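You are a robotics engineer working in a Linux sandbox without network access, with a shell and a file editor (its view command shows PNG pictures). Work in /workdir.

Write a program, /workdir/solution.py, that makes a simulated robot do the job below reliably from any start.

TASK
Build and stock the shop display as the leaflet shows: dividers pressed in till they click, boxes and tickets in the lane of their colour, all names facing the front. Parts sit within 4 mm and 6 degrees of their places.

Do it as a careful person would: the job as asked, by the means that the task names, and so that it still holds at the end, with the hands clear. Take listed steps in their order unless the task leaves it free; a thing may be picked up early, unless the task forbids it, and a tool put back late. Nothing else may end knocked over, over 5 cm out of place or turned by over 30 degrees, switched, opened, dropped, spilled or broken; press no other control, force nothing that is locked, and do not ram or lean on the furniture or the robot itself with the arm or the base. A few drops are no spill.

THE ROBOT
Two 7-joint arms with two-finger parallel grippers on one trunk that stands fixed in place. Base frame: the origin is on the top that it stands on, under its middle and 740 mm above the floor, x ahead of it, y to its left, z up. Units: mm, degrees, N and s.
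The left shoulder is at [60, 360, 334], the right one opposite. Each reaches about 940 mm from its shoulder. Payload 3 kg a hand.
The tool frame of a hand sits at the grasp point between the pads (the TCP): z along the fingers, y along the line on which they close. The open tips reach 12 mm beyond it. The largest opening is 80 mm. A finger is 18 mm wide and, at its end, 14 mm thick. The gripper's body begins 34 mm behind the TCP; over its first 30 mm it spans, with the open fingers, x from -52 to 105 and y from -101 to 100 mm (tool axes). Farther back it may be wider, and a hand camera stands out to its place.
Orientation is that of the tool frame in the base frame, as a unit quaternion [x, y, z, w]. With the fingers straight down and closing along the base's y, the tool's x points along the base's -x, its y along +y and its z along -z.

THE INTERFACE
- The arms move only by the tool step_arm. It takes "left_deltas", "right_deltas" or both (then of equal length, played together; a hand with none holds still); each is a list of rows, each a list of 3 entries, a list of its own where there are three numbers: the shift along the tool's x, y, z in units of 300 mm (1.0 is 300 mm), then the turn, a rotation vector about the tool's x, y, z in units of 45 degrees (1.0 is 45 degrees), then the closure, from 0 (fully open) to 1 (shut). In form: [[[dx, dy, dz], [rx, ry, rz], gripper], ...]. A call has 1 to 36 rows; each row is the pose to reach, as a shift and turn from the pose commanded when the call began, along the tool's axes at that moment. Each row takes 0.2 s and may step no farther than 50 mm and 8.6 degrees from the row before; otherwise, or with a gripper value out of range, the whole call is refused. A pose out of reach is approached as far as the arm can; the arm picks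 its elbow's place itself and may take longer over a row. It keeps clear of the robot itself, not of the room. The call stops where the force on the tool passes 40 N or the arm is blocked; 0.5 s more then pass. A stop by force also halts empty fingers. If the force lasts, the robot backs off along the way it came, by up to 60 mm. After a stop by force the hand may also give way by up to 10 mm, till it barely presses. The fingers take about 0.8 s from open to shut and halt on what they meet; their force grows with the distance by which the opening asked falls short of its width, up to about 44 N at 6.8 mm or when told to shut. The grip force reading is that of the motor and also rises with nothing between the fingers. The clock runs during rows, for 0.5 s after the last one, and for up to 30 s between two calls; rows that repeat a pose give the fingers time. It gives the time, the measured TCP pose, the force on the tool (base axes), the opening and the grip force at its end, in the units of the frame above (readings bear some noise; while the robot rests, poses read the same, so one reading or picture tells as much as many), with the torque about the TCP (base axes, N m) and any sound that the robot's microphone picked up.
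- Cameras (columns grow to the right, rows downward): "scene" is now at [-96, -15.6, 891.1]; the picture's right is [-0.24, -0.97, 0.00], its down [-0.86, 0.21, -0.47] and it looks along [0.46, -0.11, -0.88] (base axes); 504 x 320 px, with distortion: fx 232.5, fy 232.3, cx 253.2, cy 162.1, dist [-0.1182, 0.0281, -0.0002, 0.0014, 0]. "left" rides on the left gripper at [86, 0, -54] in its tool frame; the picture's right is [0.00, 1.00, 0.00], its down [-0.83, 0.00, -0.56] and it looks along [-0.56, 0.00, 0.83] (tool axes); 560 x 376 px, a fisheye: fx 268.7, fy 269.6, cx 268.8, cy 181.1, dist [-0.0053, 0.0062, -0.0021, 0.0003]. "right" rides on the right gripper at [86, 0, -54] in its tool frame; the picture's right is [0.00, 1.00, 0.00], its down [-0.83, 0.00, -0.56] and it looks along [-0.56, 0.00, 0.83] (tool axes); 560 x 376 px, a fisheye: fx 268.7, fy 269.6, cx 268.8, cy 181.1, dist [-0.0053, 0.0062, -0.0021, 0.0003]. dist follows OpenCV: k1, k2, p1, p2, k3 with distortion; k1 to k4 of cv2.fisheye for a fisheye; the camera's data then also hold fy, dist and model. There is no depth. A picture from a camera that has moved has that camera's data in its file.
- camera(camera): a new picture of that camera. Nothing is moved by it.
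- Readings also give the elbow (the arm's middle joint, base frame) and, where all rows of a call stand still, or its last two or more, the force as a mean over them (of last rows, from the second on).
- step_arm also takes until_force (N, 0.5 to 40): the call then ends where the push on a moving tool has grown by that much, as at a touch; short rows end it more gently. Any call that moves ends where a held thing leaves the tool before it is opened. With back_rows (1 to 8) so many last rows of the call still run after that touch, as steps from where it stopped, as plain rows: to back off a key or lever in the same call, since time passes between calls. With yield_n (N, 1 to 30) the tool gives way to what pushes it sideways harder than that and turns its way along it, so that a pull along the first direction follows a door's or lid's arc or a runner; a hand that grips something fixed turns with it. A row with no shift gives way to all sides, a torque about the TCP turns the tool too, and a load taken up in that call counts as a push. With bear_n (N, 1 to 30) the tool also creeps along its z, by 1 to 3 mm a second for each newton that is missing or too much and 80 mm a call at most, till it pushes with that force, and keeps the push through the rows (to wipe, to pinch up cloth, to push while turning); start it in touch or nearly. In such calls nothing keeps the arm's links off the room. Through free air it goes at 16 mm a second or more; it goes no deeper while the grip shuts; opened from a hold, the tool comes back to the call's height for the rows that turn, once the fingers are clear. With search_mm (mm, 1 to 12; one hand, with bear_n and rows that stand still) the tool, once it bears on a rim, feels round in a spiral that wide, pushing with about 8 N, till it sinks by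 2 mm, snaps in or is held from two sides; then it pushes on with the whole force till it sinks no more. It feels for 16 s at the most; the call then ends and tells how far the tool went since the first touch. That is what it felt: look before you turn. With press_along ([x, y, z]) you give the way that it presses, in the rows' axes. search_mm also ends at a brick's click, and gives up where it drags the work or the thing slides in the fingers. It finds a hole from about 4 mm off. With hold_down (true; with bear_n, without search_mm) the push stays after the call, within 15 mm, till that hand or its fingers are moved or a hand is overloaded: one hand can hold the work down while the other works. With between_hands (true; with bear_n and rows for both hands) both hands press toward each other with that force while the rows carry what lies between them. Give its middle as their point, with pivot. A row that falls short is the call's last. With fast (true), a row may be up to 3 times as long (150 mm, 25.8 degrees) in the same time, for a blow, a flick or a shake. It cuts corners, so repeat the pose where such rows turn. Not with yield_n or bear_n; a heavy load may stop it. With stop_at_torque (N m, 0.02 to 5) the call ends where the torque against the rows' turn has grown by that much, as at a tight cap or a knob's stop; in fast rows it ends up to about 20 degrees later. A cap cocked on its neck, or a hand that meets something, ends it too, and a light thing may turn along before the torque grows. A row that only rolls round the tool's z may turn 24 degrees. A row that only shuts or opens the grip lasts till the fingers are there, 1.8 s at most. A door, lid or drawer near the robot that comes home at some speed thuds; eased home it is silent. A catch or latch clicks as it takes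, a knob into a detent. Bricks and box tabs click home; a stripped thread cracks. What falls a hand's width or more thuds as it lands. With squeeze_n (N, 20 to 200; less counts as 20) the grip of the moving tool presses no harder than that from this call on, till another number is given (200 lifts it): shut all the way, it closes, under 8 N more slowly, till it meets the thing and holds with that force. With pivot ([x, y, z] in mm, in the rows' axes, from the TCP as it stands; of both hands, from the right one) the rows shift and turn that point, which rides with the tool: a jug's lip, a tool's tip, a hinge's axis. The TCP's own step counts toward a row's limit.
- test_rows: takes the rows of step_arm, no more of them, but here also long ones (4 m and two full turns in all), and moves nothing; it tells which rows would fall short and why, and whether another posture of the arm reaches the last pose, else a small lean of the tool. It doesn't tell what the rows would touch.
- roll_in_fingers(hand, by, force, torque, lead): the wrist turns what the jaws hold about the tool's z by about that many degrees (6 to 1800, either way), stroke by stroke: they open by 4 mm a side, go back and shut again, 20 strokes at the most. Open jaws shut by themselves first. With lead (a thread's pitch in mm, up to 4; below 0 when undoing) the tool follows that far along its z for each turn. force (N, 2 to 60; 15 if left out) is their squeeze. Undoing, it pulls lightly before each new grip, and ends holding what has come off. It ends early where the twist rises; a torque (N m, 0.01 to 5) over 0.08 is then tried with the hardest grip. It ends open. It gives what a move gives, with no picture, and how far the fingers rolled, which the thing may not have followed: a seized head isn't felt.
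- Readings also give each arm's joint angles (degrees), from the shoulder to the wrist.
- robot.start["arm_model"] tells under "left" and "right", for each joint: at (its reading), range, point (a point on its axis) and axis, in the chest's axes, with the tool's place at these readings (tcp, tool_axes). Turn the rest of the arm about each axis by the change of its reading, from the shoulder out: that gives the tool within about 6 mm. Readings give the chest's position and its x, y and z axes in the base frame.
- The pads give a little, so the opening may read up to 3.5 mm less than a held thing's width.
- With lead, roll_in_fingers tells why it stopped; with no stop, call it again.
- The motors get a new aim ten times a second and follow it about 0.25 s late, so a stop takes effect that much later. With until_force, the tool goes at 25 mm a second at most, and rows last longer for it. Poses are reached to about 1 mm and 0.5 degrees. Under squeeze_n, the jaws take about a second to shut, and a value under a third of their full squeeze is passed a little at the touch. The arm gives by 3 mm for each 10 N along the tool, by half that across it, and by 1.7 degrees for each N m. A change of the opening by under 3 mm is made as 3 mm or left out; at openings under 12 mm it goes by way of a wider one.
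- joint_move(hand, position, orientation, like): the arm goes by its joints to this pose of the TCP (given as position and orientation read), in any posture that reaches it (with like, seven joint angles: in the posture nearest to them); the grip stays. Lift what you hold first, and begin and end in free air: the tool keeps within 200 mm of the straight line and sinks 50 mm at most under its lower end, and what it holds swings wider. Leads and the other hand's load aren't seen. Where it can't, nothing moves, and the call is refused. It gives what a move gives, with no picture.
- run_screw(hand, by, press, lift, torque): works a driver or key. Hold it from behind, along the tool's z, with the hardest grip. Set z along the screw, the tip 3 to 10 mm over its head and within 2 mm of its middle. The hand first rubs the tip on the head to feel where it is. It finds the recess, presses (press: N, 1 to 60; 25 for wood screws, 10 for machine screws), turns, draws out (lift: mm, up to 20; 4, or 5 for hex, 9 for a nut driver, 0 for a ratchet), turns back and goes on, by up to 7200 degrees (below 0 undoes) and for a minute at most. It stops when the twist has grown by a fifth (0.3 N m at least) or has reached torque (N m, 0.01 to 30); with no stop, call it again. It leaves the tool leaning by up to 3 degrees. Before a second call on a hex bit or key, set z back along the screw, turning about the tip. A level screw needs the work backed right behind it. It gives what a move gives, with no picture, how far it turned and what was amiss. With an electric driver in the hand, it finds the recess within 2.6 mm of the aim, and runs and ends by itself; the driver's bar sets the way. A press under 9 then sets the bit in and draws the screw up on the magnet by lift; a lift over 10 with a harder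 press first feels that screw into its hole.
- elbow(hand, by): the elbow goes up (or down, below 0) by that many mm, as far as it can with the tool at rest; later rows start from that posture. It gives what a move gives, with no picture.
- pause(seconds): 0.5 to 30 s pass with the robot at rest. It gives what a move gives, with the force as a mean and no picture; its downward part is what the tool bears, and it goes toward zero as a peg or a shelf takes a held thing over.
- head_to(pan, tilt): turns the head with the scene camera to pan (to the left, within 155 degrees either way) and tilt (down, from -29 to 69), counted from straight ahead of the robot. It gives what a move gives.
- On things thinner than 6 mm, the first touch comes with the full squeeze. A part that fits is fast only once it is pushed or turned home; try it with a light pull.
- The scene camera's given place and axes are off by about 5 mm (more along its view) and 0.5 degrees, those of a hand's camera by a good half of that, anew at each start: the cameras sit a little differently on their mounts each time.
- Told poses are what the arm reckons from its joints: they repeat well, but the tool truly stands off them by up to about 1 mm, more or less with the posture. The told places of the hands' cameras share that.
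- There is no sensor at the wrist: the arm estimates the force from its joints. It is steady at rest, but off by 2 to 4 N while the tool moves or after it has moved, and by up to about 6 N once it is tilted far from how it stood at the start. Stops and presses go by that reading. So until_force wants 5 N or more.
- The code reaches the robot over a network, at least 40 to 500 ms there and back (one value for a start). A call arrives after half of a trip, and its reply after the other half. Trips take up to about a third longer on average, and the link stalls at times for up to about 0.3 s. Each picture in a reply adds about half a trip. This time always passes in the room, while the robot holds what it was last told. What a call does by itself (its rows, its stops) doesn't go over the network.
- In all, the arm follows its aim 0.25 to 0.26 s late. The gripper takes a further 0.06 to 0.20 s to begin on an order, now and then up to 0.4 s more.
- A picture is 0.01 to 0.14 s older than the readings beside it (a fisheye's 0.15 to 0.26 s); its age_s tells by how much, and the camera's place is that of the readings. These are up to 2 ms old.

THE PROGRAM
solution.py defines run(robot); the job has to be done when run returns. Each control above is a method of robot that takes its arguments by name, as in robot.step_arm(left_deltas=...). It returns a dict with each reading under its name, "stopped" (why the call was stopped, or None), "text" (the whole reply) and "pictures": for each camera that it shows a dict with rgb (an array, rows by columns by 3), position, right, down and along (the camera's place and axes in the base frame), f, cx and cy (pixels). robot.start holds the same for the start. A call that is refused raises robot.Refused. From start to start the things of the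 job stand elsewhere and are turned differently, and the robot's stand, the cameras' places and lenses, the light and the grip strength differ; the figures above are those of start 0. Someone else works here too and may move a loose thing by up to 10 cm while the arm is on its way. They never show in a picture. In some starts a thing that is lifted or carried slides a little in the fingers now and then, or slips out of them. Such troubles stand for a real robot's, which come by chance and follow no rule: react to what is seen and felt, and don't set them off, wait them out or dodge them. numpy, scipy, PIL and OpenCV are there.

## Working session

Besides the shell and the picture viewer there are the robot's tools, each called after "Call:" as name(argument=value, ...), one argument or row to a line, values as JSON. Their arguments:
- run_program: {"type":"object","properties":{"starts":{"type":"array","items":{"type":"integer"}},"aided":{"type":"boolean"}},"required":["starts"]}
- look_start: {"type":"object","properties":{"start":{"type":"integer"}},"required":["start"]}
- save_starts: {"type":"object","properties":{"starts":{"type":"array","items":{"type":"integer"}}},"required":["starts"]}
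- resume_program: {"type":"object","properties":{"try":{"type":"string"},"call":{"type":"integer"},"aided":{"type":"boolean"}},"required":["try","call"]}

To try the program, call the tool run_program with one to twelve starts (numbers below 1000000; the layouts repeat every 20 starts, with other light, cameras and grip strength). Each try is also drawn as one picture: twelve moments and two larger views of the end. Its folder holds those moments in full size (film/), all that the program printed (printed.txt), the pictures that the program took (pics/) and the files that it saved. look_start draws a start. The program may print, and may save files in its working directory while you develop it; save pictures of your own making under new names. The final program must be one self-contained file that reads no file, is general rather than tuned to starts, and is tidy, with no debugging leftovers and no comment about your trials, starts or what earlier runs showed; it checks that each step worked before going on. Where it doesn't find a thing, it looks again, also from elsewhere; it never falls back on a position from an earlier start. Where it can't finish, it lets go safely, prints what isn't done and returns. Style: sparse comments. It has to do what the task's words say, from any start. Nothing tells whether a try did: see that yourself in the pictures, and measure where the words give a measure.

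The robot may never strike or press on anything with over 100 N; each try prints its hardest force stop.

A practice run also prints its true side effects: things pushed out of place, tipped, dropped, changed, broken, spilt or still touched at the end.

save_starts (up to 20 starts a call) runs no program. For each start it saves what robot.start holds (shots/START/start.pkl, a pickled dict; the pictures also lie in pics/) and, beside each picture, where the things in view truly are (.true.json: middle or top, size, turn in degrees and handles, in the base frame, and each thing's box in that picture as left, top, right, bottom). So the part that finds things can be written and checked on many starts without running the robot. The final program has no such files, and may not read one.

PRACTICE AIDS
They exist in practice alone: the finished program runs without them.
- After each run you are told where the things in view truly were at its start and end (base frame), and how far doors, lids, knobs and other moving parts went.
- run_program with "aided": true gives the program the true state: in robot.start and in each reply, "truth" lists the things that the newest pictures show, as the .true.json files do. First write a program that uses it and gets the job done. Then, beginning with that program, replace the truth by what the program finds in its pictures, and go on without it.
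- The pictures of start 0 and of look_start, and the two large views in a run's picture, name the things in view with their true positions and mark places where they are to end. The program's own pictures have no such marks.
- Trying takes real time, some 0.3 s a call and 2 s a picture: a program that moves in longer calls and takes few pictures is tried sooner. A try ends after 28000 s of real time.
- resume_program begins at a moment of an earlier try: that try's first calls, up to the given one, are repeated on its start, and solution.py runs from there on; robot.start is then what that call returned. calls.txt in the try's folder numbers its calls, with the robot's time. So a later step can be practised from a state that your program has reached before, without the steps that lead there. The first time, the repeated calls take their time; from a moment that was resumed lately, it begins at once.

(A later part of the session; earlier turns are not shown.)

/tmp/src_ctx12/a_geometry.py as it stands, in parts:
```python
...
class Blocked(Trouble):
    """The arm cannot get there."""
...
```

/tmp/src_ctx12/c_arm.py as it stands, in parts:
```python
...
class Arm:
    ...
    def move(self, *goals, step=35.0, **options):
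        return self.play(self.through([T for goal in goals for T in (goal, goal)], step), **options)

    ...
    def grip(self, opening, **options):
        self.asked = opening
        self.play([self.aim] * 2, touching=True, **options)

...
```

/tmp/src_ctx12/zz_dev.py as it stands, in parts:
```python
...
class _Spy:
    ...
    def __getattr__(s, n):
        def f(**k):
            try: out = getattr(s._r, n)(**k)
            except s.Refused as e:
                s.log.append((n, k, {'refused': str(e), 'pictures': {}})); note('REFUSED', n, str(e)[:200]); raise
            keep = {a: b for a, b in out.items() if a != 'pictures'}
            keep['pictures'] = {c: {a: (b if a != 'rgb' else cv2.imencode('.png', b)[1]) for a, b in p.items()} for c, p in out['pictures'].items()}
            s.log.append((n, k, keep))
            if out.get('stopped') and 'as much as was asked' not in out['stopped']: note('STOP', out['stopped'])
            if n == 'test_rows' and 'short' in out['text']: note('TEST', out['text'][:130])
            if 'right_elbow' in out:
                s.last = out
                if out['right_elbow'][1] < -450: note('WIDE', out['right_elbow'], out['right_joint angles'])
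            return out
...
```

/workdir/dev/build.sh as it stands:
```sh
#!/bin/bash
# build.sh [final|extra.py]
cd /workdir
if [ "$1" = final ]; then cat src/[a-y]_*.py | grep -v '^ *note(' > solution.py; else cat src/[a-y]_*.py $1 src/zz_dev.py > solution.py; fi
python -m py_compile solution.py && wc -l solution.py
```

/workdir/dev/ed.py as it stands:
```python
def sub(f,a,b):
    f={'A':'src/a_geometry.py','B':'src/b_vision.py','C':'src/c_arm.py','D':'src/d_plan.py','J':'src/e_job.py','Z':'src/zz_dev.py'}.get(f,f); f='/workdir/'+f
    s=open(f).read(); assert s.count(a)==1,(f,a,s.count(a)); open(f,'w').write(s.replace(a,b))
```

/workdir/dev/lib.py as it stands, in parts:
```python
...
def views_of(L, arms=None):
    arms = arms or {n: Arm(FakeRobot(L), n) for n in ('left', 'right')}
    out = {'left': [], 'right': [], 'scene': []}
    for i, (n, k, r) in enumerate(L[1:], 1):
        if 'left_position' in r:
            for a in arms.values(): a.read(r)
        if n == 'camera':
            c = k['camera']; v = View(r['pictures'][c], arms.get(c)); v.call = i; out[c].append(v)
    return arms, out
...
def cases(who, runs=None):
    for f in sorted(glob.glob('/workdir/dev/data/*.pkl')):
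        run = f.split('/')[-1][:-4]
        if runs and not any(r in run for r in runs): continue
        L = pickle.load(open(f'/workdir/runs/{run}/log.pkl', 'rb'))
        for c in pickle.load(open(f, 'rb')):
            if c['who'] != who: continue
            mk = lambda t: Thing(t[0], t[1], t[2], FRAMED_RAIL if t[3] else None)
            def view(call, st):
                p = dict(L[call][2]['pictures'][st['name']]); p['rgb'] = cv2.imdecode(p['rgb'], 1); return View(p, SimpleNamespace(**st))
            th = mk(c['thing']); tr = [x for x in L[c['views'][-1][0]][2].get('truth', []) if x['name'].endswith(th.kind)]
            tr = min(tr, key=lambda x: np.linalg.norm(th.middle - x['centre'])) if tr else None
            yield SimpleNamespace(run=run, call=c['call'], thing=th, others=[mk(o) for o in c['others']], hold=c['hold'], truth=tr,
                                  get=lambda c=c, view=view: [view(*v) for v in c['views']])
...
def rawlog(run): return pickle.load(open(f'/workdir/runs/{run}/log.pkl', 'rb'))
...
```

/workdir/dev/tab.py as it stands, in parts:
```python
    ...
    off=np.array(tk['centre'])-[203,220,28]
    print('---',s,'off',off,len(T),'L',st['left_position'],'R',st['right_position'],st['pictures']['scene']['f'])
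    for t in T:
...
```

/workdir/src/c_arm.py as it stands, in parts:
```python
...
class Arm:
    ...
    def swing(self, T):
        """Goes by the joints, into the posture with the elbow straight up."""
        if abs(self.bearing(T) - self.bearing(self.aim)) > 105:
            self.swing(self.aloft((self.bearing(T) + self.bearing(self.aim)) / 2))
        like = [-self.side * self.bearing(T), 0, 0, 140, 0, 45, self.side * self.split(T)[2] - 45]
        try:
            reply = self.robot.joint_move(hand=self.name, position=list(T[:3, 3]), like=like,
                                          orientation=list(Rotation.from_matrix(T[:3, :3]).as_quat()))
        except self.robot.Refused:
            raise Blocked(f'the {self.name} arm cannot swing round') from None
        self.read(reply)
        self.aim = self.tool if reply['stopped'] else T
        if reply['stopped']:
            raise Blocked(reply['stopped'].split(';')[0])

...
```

```bash
cd /workdir; grep -n -B6 -A3 "STOP\|TROUBLE" runs/043_start228/notes.txt | cut -c1-260; grep -h pockets runs/043*/notes.txt
```

```text
75-[195] lower box True 1.1 [-0.3 -2.9  2.4] 
76-[198] confirm purple box [0.63 0.42 0.04] [-0.08  0.03 -0.71] 0.81 92 <err [0.3 1.1 0. ] yaw -1 tilt 0> <err [-0.4  0.6 -0. ] yaw -0 tilt 0>
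77-[198] STEP ('box', 'orange', (-23, 0.0, 21)) 1
78-[203] plan [('orange box', 'left', [0.0, 0.0, 63.0], 26, [330.0, 11.0, 30.0])] 4
79-[206] pick orange box left [ 0.  0. 63.] 0.0 [  3.  15. -20.] moved [ 0.14 -0.04  0.17] [-0.22 -0.13 -0.27] 0.91 108 <err [0.6 0.5 0.1] yaw -0 tilt 0>
80-[209] grasp orange box left 26 25.6 [-1.3 -2.8  3.2] <err [0.6 0.5 0.1] yaw -0 tilt 0>
81:[212] STOP stopped in row 12 (left hand): the held thing left the tool; the commanded pose is now the measured one
82:[212] TROUBLE stopped in row 12 (left hand): the held thing left the tool
83-[223] stock [('teal box', array([456., 178.,  45.]), -161, 0.87, 0.47), ('purple box', array([438., 265.,  45.]), 14, 0.96, 0.62), ('teal ticket', array([254., 271.,  28.]), 0, 0.77, 0.63), ('orange ticket', array([253., 190.,  28.]), 0, 0.83, 0.88), ('oran
84-[223] STEP ('box', 'teal', (-23, 54.0, 21)) 1
85-[225] plan [('teal box', 'left', [0.0, 0.0, 63.0], 46, [330.0, 65.0, 30.0])] 4
--
127-[322] sweep orange box [-25.5   44.17   0.  ] [406.6 139.2  39.7] [-0.5 -2.7  3. ] <err [ 24.8 -31.4  -0.4] yaw 5 tilt 90>
128-[335] stock [('teal ticket', array([254., 271.,  28.]), 0, 0.77, 0.63), ('orange ticket', array([253., 190.,  28.]), 0, 0.83, 0.88), ('purple ticket', array([254., 350.,  28.]), 0, 0.84, 0.88), ('orange box', array([378., 193.,  22.]), -37, 0.91, 0.66)]
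129-[335] STEP ('box', 'orange', (20.3, 0.0, 44.5)) 2
130-[347] plan [('orange box', 'left', [-5.0, 0.0, 32.0], 46, [390.0, 239.0, 201.0]), ('orange box', 'right', [0.0, 0.0, 63.0], 26, [373.0, 10.0, 54.0])] 21
131-[350] pick orange box left [-4.64  0.   32.13] 0.0 [ -7. -21. -36.] moved [ 0.78 -6.7   0.27] [-0.06 -0.05  1.93] 0.42 133 <err [1.6 3.4 0. ] yaw 7 tilt 90>
132-[365] pick orange box left [-4.64  0.   32.13] 0.0 [ -8. -21. -41.] moved [-0.43  0.24 -0.05] [-0.05 -0.08 -0.08] 0.8 134 <err [-0.1  0.  -0.1] yaw 0 tilt 90>
133:[368] TROUBLE the fingers met something beside the orange box
134-[382] stock [('teal ticket', array([254., 271.,  28.]), 0, 0.77, 0.63), ('orange ticket', array([253., 190.,  28.]), 0, 0.83, 0.88), ('purple ticket', array([254., 350.,  28.]), 0, 0.84, 0.88), ('orange box', array([377., 183.,  22.]), -42, 0.91, 0.66)]
135-[382] STEP ('box', 'orange', (20.3, 0.0, 44.5)) 3
136-[394] plan [('orange box', 'left', [-5.0, 0.0, 20.0], 46, [390.0, 234.0, 205.0]), ('orange box', 'right', [0.0, 0.0, 63.0], 26, [373.0, 10.0, 54.0])] 19
--
163-[466] lower ticket False 0.1 [ 0.5 -0.6  0. ] 
164-[473] confirm orange ticket [1.2  0.   0.07] [-0.01  0.03 -0.43] 0.51 70 <err [0.3 0.7 0.2] yaw -1 tilt 0> <err [-0.9  0.7  0.2] yaw -0 tilt 0>
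165-[473] STEP ('ticket', 'teal', (-45.7, 54.0, 13)) 1
166-[477] plan [('teal ticket', 'right', [-5.0, 0.0, 44.0], 40, [253.0, 271.0, 9.0])] 7
167-[481] pick teal ticket right [-5.17  0.   43.88] 0.0 [-12.   0. 179.] moved [-0.35 -0.4  -0.07] [0.   0.01 0.13] 0.84 62 <err [0.2 0.7 0.4] yaw -0 tilt 0>
168-[484] grasp teal ticket right 40 39.2 [ 1.  -0.6  0.6] <err [ 0.2 -0.3  0.4] yaw -0 tilt 0>
169:[487] STOP stopped in row 33 (right hand): the held thing left the tool; the commanded pose is now the measured one
170:[487] TROUBLE stopped in row 33 (right hand): the held thing left the tool
171-[506] stock [('purple ticket', array([254., 350.,  28.]), 0, 0.84, 0.88), ('teal ticket', array([398., 315.,  10.]), 110, 0.94, 0.0)]
172-[506] STEP ('ticket', 'purple', (-45.7, -54.0, 13)) 1
173-[514] TEST right hand would fall short: row 2, 3 (row 2: the arm would meet the other arm; short by 16.0 mm and 1.0 degrees; another posture 
--
188-[552] lower ticket False 0.1 [0.2 0.5 0.3] 
189-[559] confirm purple ticket [1.39 0.49 0.09] [ 0.01  0.03 -0.22] 0.6 70 <err [0.3 0.2 0.2] yaw -0 tilt 0> <err [-1.1 -0.3  0.1] yaw -0 tilt 0>
190-[559] STEP ('ticket', 'teal', (-45.7, 54.0, 13)) 2
191-[574] front teal ticket 0.000182465722111543 0.0007983962205779517 0.9271920545811436 [  0.08  -0.07 179.99] <err [ 0.1 -0.2 -1.2] yaw -0 tilt 90>
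192-[584] plan [('teal ticket', 'left', [12.0, 0.0, 19.0], 38, [382.0, -166.0, 203.0]), ('teal ticket', 'right', [-4.0, 0.0, 44.0], 40, [307.0, 65.0, 30.0])] 14
193-[587] pick teal ticket left [12.5  0.  19. ] 0.0 [ 0.  0. 20.] moved [ 0.39  1.07 -0.25] [-0.02 -0.01  0.13] 0.95 106 <err [ 0.5  0.9 -1.5] yaw -0 tilt 90>
194:[589] STOP stopped in row 2 (left hand): the force on the tool passed its limit at 40 N (the readings are from after the stop); the commanded pose is now the measured one
195-[590] grasp teal ticket left 38 37.1 [ 0.7 -1.9  2.3] <err [ 0.5  0.9 -1.5] yaw -0 tilt 90>
196:[593] STOP stopped in row 17 (left hand): the held thing left the tool; the commanded pose is now the measured one
197:[593] TROUBLE stopped in row 17 (left hand): the held thing left the tool
198-[605] stock [('teal ticket', array([392., 169.,  10.]), 150, 0.98, 0.0)]
199-[605] STEP ('ticket', 'teal', (-45.7, 54.0, 13)) 3
200-[615] front teal ticket 0 0.00044626556397400855 0.9744388785540837 [ -0.    -0.03 179.75] <err [ 0.1  0.5 -1.1] yaw 90 tilt 90>
201-[627] plan [('teal ticket', 'left', [12.0, 0.0, 19.0], 38, [390.0, 217.0, 253.0]), ('teal ticket', 'right', [-4.0, 0.0, 44.0], 40, [307.0, 65.0, 30.0])] 22
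202-[630] pick teal ticket left [12.5  0.  19. ] -0.0 [  -0.    0. -120.] moved [-0.05 -1.62  0.01] [-0.03  0.01  0.07] 0.47 106 <err [ 0.1 -1.1 -1. ] yaw 90 tilt 90>
203-[633] grasp teal ticket left 38 39.2 [-0.3 -1.6  6.8] <err [-0.9 -0.1 -1. ] yaw 90 tilt 90>
204-[640] pass teal ticket right [-4.4   0.   43.64] [ 0.14 -0.34  1.35] [-1.58  0.13 -0.71] 0.8 94 <err [ 1.1 -1.   0.5] yaw 89 tilt 90> <err [ 1.  -0.6 -0.8] yaw 90 tilt 90>
205:[643] TROUBLE the teal ticket is the other way round
206-[661] stock [('teal ticket', array([378., 221.,  10.]), 0, 0.98, 0.7)]
207-[661] STEP ('ticket', 'teal', (-45.7, 54.0, 13)) 4
208-[671] front teal ticket 0.7024407577482118 0.0014339729300889331 0.8913695508518391 [-0.    0.08 -0.15] <err [ 0.3  0.1 -1.2] yaw -0 tilt 90>
209-[683] plan [('teal ticket', 'left', [12.0, 0.0, 19.0], 40, [399.0, 26.0, 204.0]), ('teal ticket', 'right', [-5.0, 0.0, 44.0], 40, [307.0, 65.0, 30.0])] 17
210-[686] pick teal ticket left [12.5  0.  19. ] 0.0 [  1.   0. 180.] moved [-0.45 -0.11  0.16] [-0.01  0.04 -0.01] 0.71 106 <err [-0.2  0.  -1.2] yaw -0 tilt 90>
211:[688] STOP stopped in row 2 (left hand): the force on the tool passed its limit at 40 N (the readings are from after the stop); the commanded pose is now the measured one
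212-[689] grasp teal ticket left 40 39.2 [ 0.3 -0.6  2.9] <err [-0.2  0.  -1.2] yaw -0 tilt 90>
213-[696] pass teal ticket right [-5.17  0.   43.88] [0.58 1.72 2.16] [ 2.64 -1.18  0.09] 0.84 92 <err [0.2 1.2 1.2] yaw 0 tilt 42> <err [-0.3 -0.5 -1. ] yaw 0 tilt 42>
214-[700] grasp teal ticket right 40 39.2 [ 1.6 -0.7 -1.3] <err [0.2 1.2 1.2] yaw 0 tilt 42>
[153] pockets 0.9925864203468857 0
[172] pockets 0.5411396138073247 0
[302] pockets 0.026394196525745643 2
[318] pockets 0.680774082650893 0
[152] pockets 0.7829407963780612 1
[168] pockets 1.06243707621202 0
[158] pockets 0.4339421456307403 2
[172] pockets 0.5695442006582363 0
[188] pockets 0.34300768443702895 0
[154] pockets 0.651482526749628 0
```

```bash
cd /workdir; cat > /tmp/v.py <<'E'
import sys; sys.path.insert(0,'/workdir/dev')
from lib import *
L=rawlog('043_start224')
for i in list(range(174,204))+list(range(204,286,4)):
    n,k,r=L[i]
    if n=='test_rows': print(i,n,list(k)[0],len(list(k.values())[0]),r.get('text',r.get('refused'))[:150].replace('\n',' '))
    elif n=='joint_move': print(i,n,k['hand'],np.round(k['position']),np.round(k['like']),r.get('refused',''),r.get('left_position'),r.get('right_position'))
    else: print(i,n,list(k)[:1],r.get('left_position'),r.get('right_position'))
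E
python /tmp/v.py
```

```text
174 step_arm ['right_deltas'] [-244.1, 663.6, 319.6] [449.6, -170.9, 208.0]
175 test_rows right_deltas 3 every row is in reach
176 step_arm ['right_deltas'] [-244.0, 663.6, 319.6] [443.3, -165.3, 319.9]
177 joint_move right [ 490. -360.  320.] [  0.   0.   0. 140.   0.  45. -45.]  [-243.8, 663.6, 319.6] [489.8, -360.1, 320.0]
178 joint_move left [401. 622. 320.] [-38.   0.   0. 140.   0.  45. -45.]  [401.4, 621.2, 319.8] [489.7, -360.3, 320.0]
179 joint_move left [275. -12. 320.] [  60.    0.    0.  140.    0.   45. -114.]  [274.0, -12.8, 319.8] [489.8, -360.2, 320.0]
180 test_rows left_deltas 3 every row is in reach
181 test_rows left_deltas 11 every row is in reach
182 joint_move left [401. 622. 320.] [-38.   0.   0. 140.   0.  45. -45.]  [400.8, 622.2, 319.8] [489.8, -360.1, 320.0]
183 joint_move left [-244.  664.  320.] [-135.    0.    0.  140.    0.   45.  -45.]  [-244.1, 663.8, 320.1] [489.8, -360.1, 320.0]
184 test_rows right_deltas 3 every row is in reach
185 joint_move left [401. 622. 320.] [-38.   0.   0. 140.   0.  45. -45.]  [401.6, 621.7, 319.7] [489.7, -360.3, 319.9]
186 joint_move left [275. -12. 320.] [  60.    0.    0.  140.    0.   45. -114.]  [274.7, -12.2, 319.7] [489.7, -360.3, 320.0]
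187 test_rows left_deltas 3 every row is in reach
188 test_rows left_deltas 11 every row is in reach
189 joint_move left [401. 622. 320.] [-38.   0.   0. 140.   0.  45. -45.]  [401.2, 621.5, 320.3] [489.8, -360.1, 320.0]
190 joint_move left [-244.  664.  320.] [-135.    0.    0.  140.    0.   45.  -45.] it found no way there; nothing moved None None
191 step_arm ['left_deltas'] [401.2, 621.4, 320.3] [489.7, -360.3, 320.0]
192 step_arm ['left_deltas'] [400.8, 621.6, 370.0] [489.8, -360.2, 320.0]
193 joint_move left [-244.  664.  320.] [-135.    0.    0.  140.    0.   45.  -45.]  [-244.4, 663.6, 319.9] [489.8, -360.2, 320.0]
194 test_rows right_deltas 6 every row is in reach
195 step_arm ['right_deltas'] [-244.0, 664.1, 320.0] [406.9, -228.3, 216.2]
196 camera ['camera'] None None
197 test_rows right_deltas 6 every row is in reach
198 step_arm ['right_deltas'] [-244.0, 664.1, 320.0] [435.2, -259.9, 182.2]
199 camera ['camera'] None None
200 test_rows right_deltas 6 every row is in reach
201 step_arm ['right_deltas'] [-243.8, 664.1, 320.0] [484.4, -270.0, 172.9]
202 camera ['camera'] None None
203 test_rows right_deltas 3 every row is in reach
204 step_arm ['right_deltas'] [-243.9, 664.0, 320.0] [481.3, -271.4, 320.0]
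208 test_rows left_deltas 3 every row is in reach
212 test_rows right_deltas 3 every row is in reach
216 test_rows left_deltas 11 every row is in reach
220 joint_move right [388. -82. 320.] [ 40.   0.   0. 140.   0.  45.  40.]  [-244.3, 663.9, 319.5] [388.3, -81.7, 320.1]
224 test_rows right_deltas 3 every row is in reach
228 test_rows right_deltas 3 every row is in reach
232 test_rows right_deltas 3 every row is in reach
236 joint_move right [ 489. -330.  320.] [  4.   0.   0. 140.   0.  45. -80.]  [-244.2, 663.9, 319.5] [489.1, -330.1, 319.5]
240 joint_move left [275. -12. 320.] [  60.    0.    0.  140.    0.   45. -115.]  [274.8, -12.9, 319.5] [490.1, -359.9, 319.6]
244 joint_move left [-244.  664.  320.] [-135.    0.    0.  140.    0.   45.  -45.]  [-244.1, 663.7, 319.7] [490.2, -359.8, 319.6]
248 test_rows left_deltas 3 every row is in reach
252 test_rows right_deltas 3 every row is in reach
256 joint_move right [ 480. -270.  320.] [ 12.   0.   0. 140.   0.  45. -72.]  [-243.8, 663.9, 319.7] [480.7, -269.9, 319.5]
260 test_rows right_deltas 9 every row is in reach
264 test_rows right_deltas 3 every row is in reach
268 joint_move right [275.  12. 320.] [ 60.   0.   0. 140.   0.  45. -29.]  [-244.1, 663.9, 319.7] [274.8, 12.8, 320.3]
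272 test_rows right_deltas 3 every row is in reach
276 joint_move right [ 487. -306.  320.] [  7.   0.   0. 140.   0.  45. -77.]  [-243.9, 663.9, 319.7] [486.4, -306.4, 319.8]
280 test_rows right_deltas 9 every row is in reach
284 test_rows right_deltas 7 every row is in reach
```

```bash
cd /workdir; cat > /tmp/e.py <<'E'
import sys; sys.path.insert(0,'/workdir/dev')
from ed import sub
sub('C', """        try:
            reply = self.robot.joint_move(hand=self.name, position=list(T[:3, 3]), like=like,
                                          orientation=list(Rotation.from_matrix(T[:3, :3]).as_quat()))
        except self.robot.Refused:
            raise Blocked(f'the {self.name} arm cannot swing round') from None
""", """        for _ in range(3):
            with suppress(self.robot.Refused):
                reply = self.robot.joint_move(hand=self.name, position=list(T[:3, 3]), like=like,
                                              orientation=list(Rotation.from_matrix(T[:3, :3]).as_quat()))
                break
        else:
            raise Blocked(f'the {self.name} arm cannot swing round')
""")
sub('J', """            arm.move(tool, until_force=9, touching=True)
            if np.linalg.norm((arm.tool - tool)""", """            arm.move(tool, step=1.5 if grip.sink else 35, until_force=9, touching=True)
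            if np.linalg.norm((arm.tool - tool)""")
E
python /tmp/e.py; dev/build.sh; cat dev/slips.py | head -30; timeout 500 python dev/slips.py 2>&1 | grep -i "panel\|total" | cut -c1-220 | tail -20; grep -l "grasp panel" runs/*/notes.txt | wc -l
```

```text
2068 solution.py
import pickle,sys,glob,os,numpy as np
for d in sorted(sum([glob.glob(f'/workdir/runs/{p}*') for p in sys.argv[1:]],[])):
    if not os.path.exists(d+'/log.pkl'): continue
    L=pickle.load(open(d+'/log.pkl','rb')); picks=0; t0=0
    for i,(n,k,r) in enumerate(L):
        if 'squeeze_n' in k: picks+=1; t0=r['time']; s='left' if 'left_deltas' in k else 'right'; p0=np.array(r[s+'_position']); w=r[s+'_grip_width']
        if 'left the tool' in (r.get('stopped') or ''):
            p=np.array(r[s+'_position']); out=''
            for m,kk,rr in L[i+1:i+40]:
                if m=='camera' and 'truth' in rr:
                    c=[(t['name'],t['centre'],t['tilt']) for t in rr['truth'] if np.linalg.norm(np.array(t['centre'])[:2]-p[:2])<130 and (t['tilt']>6)]
                    if c: out=c; break
            print(d.split('/')[-1],i,'pick',picks,'w',w,'dt',round(r['time']-t0,1),'t',r['time'],'from',p0,'moved',(p-p0).round(),out)
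61
```

```bash
cd /workdir; timeout 550 python dev/slips.py 02 03 04 2>&1 | cut -c1-210 | awk '{print}' | grep -v " w 25\| w 45\| w 46" | tail -40
```

```text
021_start7 8 pick 1 w 23.0 dt 3.5 t 365.9 from [287.8  30.9  73.2] moved [ -3. -88.  89.] 
024_start23 120 pick 5 w 3.2 dt 1.4 t 249.1 from [ 398.6 -200.6   42.4] moved [ 0.  0. 22.] 
024_start23 276 pick 14 w 4.0 dt 4.2 t 578.0 from [ 404.5 -370.5  154.7] moved [  0.  -1. 119.] 
024_start29 395 pick 16 w 39.6 dt 33.2 t 675.2 from [251.3 269.1  42.4] moved [  6. -79.  -4.] [('teal price ticket', [283.0, 190.0, 11.0], 90)]
027_start56 386 pick 17 w 39.0 dt 2.9 t 630.1 from [247.  139.7  52.4] moved [  0.  -1. 115.] 
030_start65 388 pick 16 w 3.8 dt 1.5 t 778.9 from [ 402.7 -395.1  156.3] moved [-0.  1. 22.] 
030_start65 481 pick 19 w 39.9 dt 3.8 t 963.1 from [203.9 219.7  42.5] moved [  0. -41.  36.] 
033_start76 597 pick 21 w 39.1 dt 3.9 t 949.1 from [247.  219.7  52.5] moved [  22. -125.  116.] [('purple price ticket', [257.0, 124.0, 23.0], 90)]
033_start80 114 pick 2 w 4.0 dt 29.5 t 186.4 from [ 257.  -281.1   62.8] moved [ 67. 271.  74.] 
033_start80 1344 pick 21 w 4.0 dt 3.7 t 1920.2 from [ 298.1 -194.6   63.7] moved [  8.  20. 103.] [('lane divider', [274.0, -188.0, 21.0], 90)]
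033_start80 3740 pick 52 w 39.5 dt 7.9 t 5579.4 from [201.9 220.1  43. ] moved [141.   0.  36.] [('teal price ticket', [356.0, 204.0, 11.0], 90)]
033_start83 418 pick 15 w 39.1 dt 6.5 t 836.6 from [208.   91.7  53. ] moved [ 17. -69. 116.] [('orange price ticket', [187.0, 43.0, 29.0], 90)]
036_start141 407 pick 14 w 3.8 dt 3.6 t 750.3 from [ 402.2 -271.3  155.6] moved [ -0.   0. 119.] 
036_start141 485 pick 16 w 39.2 dt 3.9 t 897.7 from [199.  189.6  53.1] moved [ -0.  -0. 131.] 
036_start149 69 pick 1 w 4.1 dt 2.5 t 132.2 from [ 305.8 -174.3   61.7] moved [-0. -0. 89.] 
036_start149 144 pick 4 w 4.1 dt 3.3 t 240.7 from [ 306.1 -286.6   62.7] moved [25. 78. 88.] [('lane divider', [303.0, -236.0, 28.0], 56)]
036_start159 544 pick 19 w 39.1 dt 5.2 t 1044.1 from [197.   90.3  53.2] moved [ 3. -0. 51.] [('orange price ticket', [247.0, 76.0, 11.0], 90)]
040_start191 181 pick 6 w 3.3 dt 1.6 t 367.8 from [ 262.8 -278.7   41.8] moved [ 0. -0. 22.] 
040_start191 654 pick 21 w 39.2 dt 6.9 t 1336.8 from [248.2 200.4  53.2] moved [ 5.  0. 51.] [('purple price ticket', [253.0, 224.0, 20.0], 119)]
041_start182 94 pick 2 w 4.0 dt 2.7 t 182.8 from [ 257.5 -281.7   61.4] moved [ 1.  6. 89.] 
041_start210 109 pick 3 w 4.1 dt 1.6 t 187.9 from [ 256.2 -287.    62.9] moved [-0.  0. 22.] 
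043_start228 487 pick 17 w 39.2 dt 10.3 t 875.7 from [248.  270.9  52.8] moved [144.   0.  51.] [('teal price ticket', [398.0, 315.0, 11.0], 90)]
043_start228 593 pick 20 w 37.1 dt 7.8 t 1088.1 from [397.9 315.6  21.8] moved [  -5. -162.  218.] [('teal price ticket', [392.0, 168.0, 11.0], 90)]
```

Call:
run_program(
  starts=[229,230,231,232,233,234],
  aided=true,
)

```text
start 229: the program ran to its end; ended at 1565 s after 876 calls; force stops 1, the hardest at 40 N; side effects: none; picture: runs/044_start229/film.png
truly, at the start (base frame, mm): front rail middle [390.0, -260.0, 26.0], turned -90.0 degrees; back panel middle [460.0, -260.0, 85.0], turned -90.0 degrees; teal floss box middle [338.0, 350.0, 45.0], turned -84.0 degrees; teal floss box middle [438.0, 180.0, 45.0], turned -100.0 degrees; teal price ticket middle [253.0, 270.0, 28.0], turned -90.0 degrees; orange plaster box middle [337.0, 253.0, 45.0], turned -41.0 degrees; orange plaster box middle [438.0, 350.0, 45.0], turned -90.0 degrees; orange price ticket middle [253.0, 190.0, 28.0], turned -90.0 degrees; purple cotton bud box middle [338.0, 180.0, 45.0], turned -98.0 degrees; purple cotton bud box middle [438.0, 265.0, 45.0], turned -76.0 degrees; purple price ticket middle [253.0, 350.0, 28.0], turned -90.0 degrees; lane divider middle [283.0, -175.0, 42.0], turned -90.0 degrees; lane divider middle [283.0, -231.0, 42.0], turned -90.0 degrees; lane divider middle [283.0, -287.0, 42.0], turned -90.0 degrees; lane divider middle [283.0, -343.0, 42.0], turned -90.0 degrees; display leaflet middle [613.0, 334.0, 133.0], turned -89.0 degrees
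truly, at the end (base frame, mm): front rail middle [308.0, 10.0, 35.0], turned -90.0 degrees; back panel middle [394.0, 10.0, 94.0], turned -90.0 degrees; teal floss box middle [374.0, 64.0, 90.0], turned -90.0 degrees; teal floss box middle [331.0, 65.0, 66.0], turned -90.0 degrees; teal price ticket middle [307.0, 64.0, 41.0], turned -90.0 degrees; orange plaster box middle [331.0, 10.0, 66.0], turned -91.0 degrees; orange plaster box middle [374.0, 10.0, 90.0], turned -90.0 degrees; orange price ticket middle [307.0, 10.0, 41.0], turned -90.0 degrees; purple cotton bud box middle [330.0, -44.0, 66.0], turned -91.0 degrees; purple cotton bud box middle [372.0, -44.0, 90.0], turned -90.0 degrees; purple price ticket middle [307.0, -44.0, 41.0], turned -90.0 degrees; lane divider middle [353.0, 91.0, 51.0], turned -91.0 degrees; lane divider middle [353.0, 37.0, 51.0], turned -90.0 degrees; lane divider middle [352.0, -17.0, 51.0], turned -91.0 degrees; lane divider middle [352.0, -71.0, 51.0], turned -91.0 degrees
Trouble with the teal box: stopped in row 13 (right hand): the held thing left the tool.
Trouble with the teal ticket: stopped in row 1 (right hand): the force on the tool passed its limit at 40 N (the readings are from after the stop).
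Trouble with the teal ticket: the teal ticket is not where it was.
Trouble with the teal ticket: the teal ticket is not where it was.
Trouble with the teal ticket: the teal ticket is not where it was.
Trouble with the teal ticket: the teal ticket is not where it was.
Trouble with the teal ticket: the teal ticket is not where it was.
Trouble with the teal ticket: the teal ticket is not where it was.
Stopped: too many attempts with the teal ticket failed.
Not done: teal ticket.

start 230: the program ran to its end; ended at 834 s after 503 calls; force stops 0; side effects: none; picture: runs/044_start230/film.png
truly, at the start (base frame, mm): front rail middle [340.0, -260.0, 26.0], turned -90.0 degrees; back panel middle [410.0, -260.0, 85.0], turned -90.0 degrees; teal floss box middle [288.0, 350.0, 45.0], turned -84.0 degrees; teal floss box middle [388.0, 180.0, 45.0], turned -100.0 degrees; teal price ticket middle [203.0, 270.0, 28.0], turned -90.0 degrees; orange plaster box middle [288.0, 265.0, 45.0], turned -20.0 degrees; orange plaster box middle [370.0, 368.0, 45.0], turned 145.0 degrees; orange price ticket middle [203.0, 190.0, 28.0], turned -90.0 degrees; purple cotton bud box middle [304.0, 166.0, 45.0], turned 57.0 degrees; purple cotton bud box middle [388.0, 265.0, 45.0], turned -76.0 degrees; purple price ticket middle [203.0, 350.0, 28.0], turned -90.0 degrees; lane divider middle [233.0, -175.0, 42.0], turned -90.0 degrees; lane divider middle [233.0, -231.0, 42.0], turned -90.0 degrees; lane divider middle [233.0, -287.0, 42.0], turned -90.0 degrees; lane divider middle [233.0, -343.0, 42.0], turned -90.0 degrees; display leaflet middle [568.0, 325.0, 133.0], turned -92.0 degrees
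truly, at the end (base frame, mm): front rail middle [258.0, 10.0, 35.0], turned -90.0 degrees; back panel middle [345.0, 10.0, 94.0], turned -90.0 degrees; teal floss box middle [323.0, 64.0, 90.0], turned -90.0 degrees; teal floss box middle [281.0, 63.0, 66.0], turned -90.0 degrees; teal price ticket middle [258.0, 65.0, 41.0], turned -90.0 degrees; orange plaster box middle [280.0, 11.0, 66.0], turned -90.0 degrees; orange plaster box middle [324.0, 10.0, 90.0], turned -90.0 degrees; orange price ticket middle [258.0, 11.0, 41.0], turned -90.0 degrees; purple cotton bud box middle [279.0, -42.0, 66.0], turned -90.0 degrees; purple cotton bud box middle [323.0, -43.0, 90.0], turned -90.0 degrees; purple price ticket middle [258.0, -44.0, 41.0], turned -90.0 degrees; lane divider middle [303.0, 91.0, 51.0], turned -90.0 degrees; lane divider middle [303.0, 37.0, 51.0], turned -90.0 degrees; lane divider middle [303.0, -17.0, 51.0], turned -90.0 degrees; lane divider middle [303.0, -71.0, 51.0], turned -90.0 degrees
The display is built and stocked.

start 231: the program ran to its end; ended at 847 s after 488 calls; force stops 1, the hardest at 40 N; side effects: none; picture: runs/044_start231/film.png
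truly, at the start (base frame, mm): front rail middle [337.0, -267.0, 26.0], turned -173.0 degrees; back panel middle [461.0, -410.0, 85.0], turned -90.0 degrees; teal floss box middle [338.0, 200.0, 45.0], turned -84.0 degrees; teal floss box middle [438.0, 30.0, 45.0], turned -100.0 degrees; teal price ticket middle [253.0, 120.0, 28.0], turned -90.0 degrees; orange plaster box middle [338.0, 115.0, 45.0], turned -20.0 degrees; orange plaster box middle [425.0, 217.0, 45.0], turned -169.0 degrees; orange price ticket middle [253.0, 40.0, 28.0], turned -90.0 degrees; purple cotton bud box middle [351.0, 51.0, 45.0], turned -80.0 degrees; purple cotton bud box middle [438.0, 115.0, 45.0], turned -76.0 degrees; purple price ticket middle [253.0, 200.0, 28.0], turned -90.0 degrees; lane divider middle [283.0, -325.0, 42.0], turned -90.0 degrees; lane divider middle [283.0, -381.0, 42.0], turned -90.0 degrees; lane divider middle [283.0, -437.0, 42.0], turned -90.0 degrees; lane divider middle [283.0, -493.0, 42.0], turned -90.0 degrees; display leaflet middle [617.0, 183.0, 133.0], turned -91.0 degrees
truly, at the end (base frame, mm): front rail middle [308.0, -139.0, 35.0], turned -90.0 degrees; back panel middle [395.0, -140.0, 94.0], turned -90.0 degrees; teal floss box middle [374.0, -86.0, 90.0], turned -90.0 degrees; teal floss box middle [330.0, -85.0, 66.0], turned -90.0 degrees; teal price ticket middle [307.0, -86.0, 41.0], turned -90.0 degrees; orange plaster box middle [330.0, -139.0, 66.0], turned -91.0 degrees; orange plaster box middle [375.0, -140.0, 90.0], turned -90.0 degrees; orange price ticket middle [307.0, -139.0, 41.0], turned -90.0 degrees; purple cotton bud box middle [330.0, -193.0, 66.0], turned -90.0 degrees; purple cotton bud box middle [374.0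, -193.0, 90.0], turned -90.0 degrees; purple price ticket middle [307.0, -194.0, 41.0], turned -90.0 degrees; lane divider middle [353.0, -59.0, 51.0], turned -90.0 degrees; lane divider middle [353.0, -113.0, 51.0], turned -90.0 degrees; lane divider middle [353.0, -167.0, 51.0], turned -90.0 degrees; lane divider middle [353.0, -221.0, 51.0], turned -90.0 degrees; display base middle [353.0, -140.0, 34.0], turned -90.0 degrees
The display is built and stocked.

start 232: the program ran to its end; ended at 839 s after 494 calls; force stops 0; side effects: none; picture: runs/044_start232/film.png
truly, at the start (base frame, mm): front rail middle [390.0, -260.0, 26.0], turned -90.0 degrees; back panel middle [460.0, -260.0, 85.0], turned -90.0 degrees; teal floss box middle [338.0, 350.0, 45.0], turned -84.0 degrees; teal floss box middle [419.0, 198.0, 45.0], turned 77.0 degrees; teal price ticket middle [253.0, 270.0, 28.0], turned -90.0 degrees; orange plaster box middle [338.0, 265.0, 45.0], turned -20.0 degrees; orange plaster box middle [438.0, 350.0, 45.0], turned -90.0 degrees; orange price ticket middle [253.0, 190.0, 28.0], turned -90.0 degrees; purple cotton bud box middle [338.0, 180.0, 45.0], turned -98.0 degrees; purple cotton bud box middle [438.0, 265.0, 45.0], turned -76.0 degrees; purple price ticket middle [253.0, 350.0, 28.0], turned -90.0 degrees; lane divider middle [283.0, -175.0, 42.0], turned -90.0 degrees; lane divider middle [283.0, -231.0, 42.0], turned -90.0 degrees; lane divider middle [283.0, -287.0, 42.0], turned -90.0 degrees; lane divider middle [283.0, -343.0, 42.0], turned -90.0 degrees; display leaflet middle [622.0, 357.0, 133.0], turned -90.0 degrees
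truly, at the end (base frame, mm): front rail middle [307.0, 9.0, 35.0], turned -90.0 degrees; back panel middle [395.0, 10.0, 94.0], turned -90.0 degrees; teal floss box middle [375.0, 65.0, 90.0], turned -90.0 degrees; teal floss box middle [331.0, 63.0, 66.0], turned -90.0 degrees; teal price ticket middle [308.0, 64.0, 41.0], turned -90.0 degrees; orange plaster box middle [330.0, 10.0, 66.0], turned -91.0 degrees; orange plaster box middle [373.0, 9.0, 90.0], turned -91.0 degrees; orange price ticket middle [307.0, 9.0, 41.0], turned -90.0 degrees; purple cotton bud box middle [330.0, -45.0, 66.0], turned -91.0 degrees; purple cotton bud box middle [374.0, -44.0, 90.0], turned -90.0 degrees; purple price ticket middle [307.0, -45.0, 41.0], turned -90.0 degrees; lane divider middle [353.0, 91.0, 51.0], turned -90.0 degrees; lane divider middle [353.0, 37.0, 51.0], turned -90.0 degrees; lane divider middle [353.0, -17.0, 51.0], turned -90.0 degrees; lane divider middle [353.0, -71.0, 51.0], turned -90.0 degrees
The display is built and stocked.

start 233: the program ran to its end; ended at 1078 s after 588 calls; force stops 0; side effects: none; picture: runs/044_start233/film.png
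truly, at the start (base frame, mm): front rail middle [390.0, -360.0, 26.0], turned -90.0 degrees; back panel middle [460.0, -360.0, 85.0], turned -90.0 degrees; teal floss box middle [338.0, 250.0, 45.0], turned -84.0 degrees; teal floss box middle [438.0, 80.0, 45.0], turned -100.0 degrees; teal price ticket middle [253.0, 170.0, 28.0], turned -90.0 degrees; orange plaster box middle [338.0, 165.0, 45.0], turned -20.0 degrees; orange plaster box middle [438.0, 250.0, 45.0], turned -90.0 degrees; orange price ticket middle [253.0, 90.0, 28.0], turned -90.0 degrees; purple cotton bud box middle [338.0, 80.0, 45.0], turned -98.0 degrees; purple cotton bud box middle [426.0, 184.0, 45.0], turned -100.0 degrees; purple price ticket middle [253.0, 250.0, 28.0], turned -90.0 degrees; lane divider middle [283.0, -275.0, 42.0], turned -90.0 degrees; lane divider middle [283.0, -331.0, 42.0], turned -90.0 degrees; lane divider middle [283.0, -387.0, 42.0], turned -90.0 degrees; lane divider middle [283.0, -443.0, 42.0], turned -90.0 degrees; display leaflet middle [617.0, 176.0, 133.0], turned -92.0 degrees
truly, at the end (base frame, mm): front rail middle [307.0, -90.0, 35.0], turned -90.0 degrees; back panel middle [395.0, -90.0, 94.0], turned -90.0 degrees; teal floss box middle [372.0, -37.0, 90.0], turned -90.0 degrees; teal floss box middle [331.0, -35.0, 66.0], turned -90.0 degrees; teal price ticket middle [307.0, -36.0, 41.0], turned -90.0 degrees; orange plaster box middle [331.0, -89.0, 66.0], turned -90.0 degrees; orange plaster box middle [374.0, -90.0, 90.0], turned -90.0 degrees; orange price ticket middle [307.0, -90.0, 41.0], turned -90.0 degrees; purple cotton bud box middle [330.0, -143.0, 66.0], turned -90.0 degrees; purple cotton bud box middle [374.0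, -145.0, 90.0], turned -90.0 degrees; purple price ticket middle [307.0, -144.0, 41.0], turned -90.0 degrees; lane divider middle [353.0, -9.0, 51.0], turned -90.0 degrees; lane divider middle [353.0, -63.0, 51.0], turned -90.0 degrees; lane divider middle [353.0, -117.0, 51.0], turned -90.0 degrees; lane divider middle [353.0, -171.0, 51.0], turned -90.0 degrees; display base middle [353.0, -90.0, 34.0], turned -90.0 degrees
Trouble with the purple ticket: the purple ticket does not sit right.
Trouble with the purple ticket: no hand can get at it.
Trouble with the purple ticket: no hand can get at it.
Trouble with the purple ticket: no hand can get at it.
Stopped: too many attempts with the purple ticket failed.
Not done: purple ticket.

start 234: the program ran to its end; ended at 832 s after 455 calls; force stops 0; side effects: none; picture: runs/044_start234/film.png
truly, at the start (base frame, mm): front rail middle [390.0, -360.0, 26.0], turned -90.0 degrees; back panel middle [460.0, -360.0, 85.0], turned -90.0 degrees; teal floss box middle [338.0, 250.0, 45.0], turned -84.0 degrees; teal floss box middle [438.0, 80.0, 45.0], turned -100.0 degrees; teal price ticket middle [253.0, 170.0, 28.0], turned -90.0 degrees; orange plaster box middle [338.0, 165.0, 45.0], turned -20.0 degrees; orange plaster box middle [438.0, 250.0, 45.0], turned -90.0 degrees; orange price ticket middle [253.0, 90.0, 28.0], turned -90.0 degrees; purple cotton bud box middle [338.0, 80.0, 45.0], turned -98.0 degrees; purple cotton bud box middle [455.0, 184.0, 45.0], turned 48.0 degrees; purple price ticket middle [253.0, 250.0, 28.0], turned -90.0 degrees; lane divider middle [283.0, -275.0, 42.0], turned -90.0 degrees; lane divider middle [283.0, -331.0, 42.0], turned -90.0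 degrees; lane divider middle [283.0, -387.0, 42.0], turned -90.0 degrees; lane divider middle [283.0, -443.0, 42.0], turned -90.0 degrees; display leaflet middle [615.0, 230.0, 133.0], turned -91.0 degrees
truly, at the end (base frame, mm): front rail middle [308.0, -89.0, 35.0], turned -90.0 degrees; back panel middle [395.0, -90.0, 94.0], turned -90.0 degrees; teal floss box middle [374.0, -37.0, 90.0], turned -90.0 degrees; teal floss box middle [332.0, -36.0, 66.0], turned -91.0 degrees; teal price ticket middle [308.0, -35.0, 41.0], turned -90.0 degrees; orange plaster box middle [330.0, -91.0, 66.0], turned -91.0 degrees; orange plaster box middle [374.0, -90.0, 90.0], turned -91.0 degrees; orange price ticket middle [307.0, -89.0, 41.0], turned -90.0 degrees; purple cotton bud box middle [330.0, -143.0, 66.0], turned -90.0 degrees; purple cotton bud box middle [374.0, -144.0, 90.0], turned -90.0 degrees; purple price ticket middle [307.0, -144.0, 41.0], turned -90.0 degrees; lane divider middle [354.0, -9.0, 51.0], turned -91.0 degrees; lane divider middle [353.0, -63.0, 51.0], turned -91.0 degrees; lane divider middle [353.0, -117.0, 51.0], turned -90.0 degrees; lane divider middle [353.0, -171.0, 51.0], turned -90.0 degrees; display base middle [353.0, -90.0, 34.0], turned -90.0 degrees
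The display is built and stocked.
```

```bash
cd /workdir; grep -n "ticket" runs/044_start233/notes.txt | tail -32 | cut -c1-250 | sed 's/array(//g; s/  */ /g'
```

```text
175:[417] grasp teal ticket right 40 39.4 [-1. 1.1 -1.2] <err [-0.6 0. 0.4] yaw 0 tilt 0>
176:[421] held teal ticket <err [ 0.1 0.1 -0.3] yaw 0 tilt 1>
177:[421] hold teal ticket ([-0.9, 0.1, 2.0], [0.0, 4.0, 0.0], 0.65, 34) ([-0.9, 0.1, 2.0], [0.0, 4.0, 0.0], 0.65, 34)
179:[425] lower ticket False 0.0 [-0.7 0. -2.8] 
180:[432] confirm teal ticket [4.03 1.15 0.15] [-0. 0.07 0.22] 0.7 42 <err [ 2.9 1.5 -0.6] yaw 0 tilt 0> <err [-1.1 0.3 -0.7] yaw 0 tilt 0>
181:[442] confirm teal ticket [1.26 0.66 0.2 ] [ 0.01 -0.06 1.05] 0.73 192 <err [ 0.2 1. -0.5] yaw 1 tilt 0> <err [-1.1 0.3 -0.7] yaw 0 tilt 0>
182:[442] STEP ('ticket', 'purple', (-45.7, -54.0, 13)) 1
183:[454] plan [('purple ticket', 'right', [-5.0, 0.0, 44.0], 40, [254.0, 251.0, 9.0])] 19
184:[457] pick purple ticket right [-5.17 0. 43.88] -0.0 [-0. -8. 0.] moved [-0.89 -0.68 -0.2 ] [ 0.01 -0.06 -0.24] 0.93 64 <err [0.2 0.7 0.4] yaw -0 tilt 0>
185:[460] grasp purple ticket right 40 39.1 [-0.2 0.4 -0.3] <err [0.2 0.7 0.4] yaw 0 tilt 0>
186:[465] held purple ticket <err [ 0.2 0.1 -0.1] yaw 0 tilt 0>
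187:[465] hold purple ticket ([-1.7, 0.0, -0.3], [0.0, 3.0, 0.0], 0.94, 52) ([-1.7, 0.0, -0.3], [0.0, 3.0, 0.0], 0.94, 52)
188:[467] lower ticket True -0.3 [-1.4 -1.3 -0.5] 
189:[469] STEP ('ticket', 'purple', (-45.7, -54.0, 13)) 2
190:[476] plan [('purple ticket', 'left', [-7.0, 0.0, 42.0], 40, [307.0, -144.0, 29.0])] 9
191:[479] pick purple ticket left [-7.5 0. 42.39] -0.0 [-0. 30. 0.] moved [-0.92 1.13 -0.04] [-0.01 -0.06 -0.58] 0.9 46 <err [ 0.2 0.5 -0. ] yaw -0 tilt 0>
192:[482] grasp purple ticket left 40 39.1 [-0.6 2.8 0.6] <err [ 0.2 0.5 -0. ] yaw 0 tilt 0>
193:[487] held purple ticket <err [ 0.4 0.3 -0.8] yaw 0 tilt 1>
194:[487] hold purple ticket ([0.4, 0.2, -0.5], [0.0, 0.0, -0.0], 0.81, 31) ([0.4, 0.2, -0.5], [0.0, 0.0, -0.0], 0.81, 31)
196:[491] lower ticket False 0.4 [-2.2 -1.9 2. ] 
197:[498] confirm purple ticket [4.71 2.34 0.01] [-0.14 -0.13 0.28] 0.0 0 <err [ 5. 2.7 -0.5] yaw 1 tilt 4> <err [ 0.3 0.3 -0.6] yaw 0 tilt 4>
198:[513] confirm purple ticket [4.17 1.14 0.03] [-0.01 0.09 0.61] 0.66 99 <err [ 4.5 1.5 -0.5] yaw 1 tilt 4> <err [ 0.3 0.3 -0.6] yaw 0 tilt 4>
199:[513] TROUBLE the purple ticket does not sit right
201:[534] stock [('purple ticket', [ 312., -143., 40.]), 1, 0.71, 0.85)]
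202:[534] STEP ('ticket', 'purple', (-45.7, -54.0, 13)) 3
203:[547] front purple ticket 0.8491696094037146 0.12177673047853346 0.5642138209676025 [179.28 -2.37 -12.51] <err [ 2.8 -4.3 -0.5] yaw 178 tilt 4>
205:[558] stock [('purple ticket', [ 312., -146., 41.]), 1, 0.71, 0.85)]
206:[558] STEP ('ticket', 'purple', (-45.7, -54.0, 13)) 4
209:[570] stock [('purple ticket', [ 312., -146., 41.]), 1, 0.71, 0.85)]
210:[570] STEP ('ticket', 'purple', (-45.7, -54.0, 13)) 5
212:[585] stock [('purple ticket', [ 312., -146., 41.]), 1, 0.71, 0.85)]
213:[585] GAVE UP 5 too many attempts with the purple ticket failed
```

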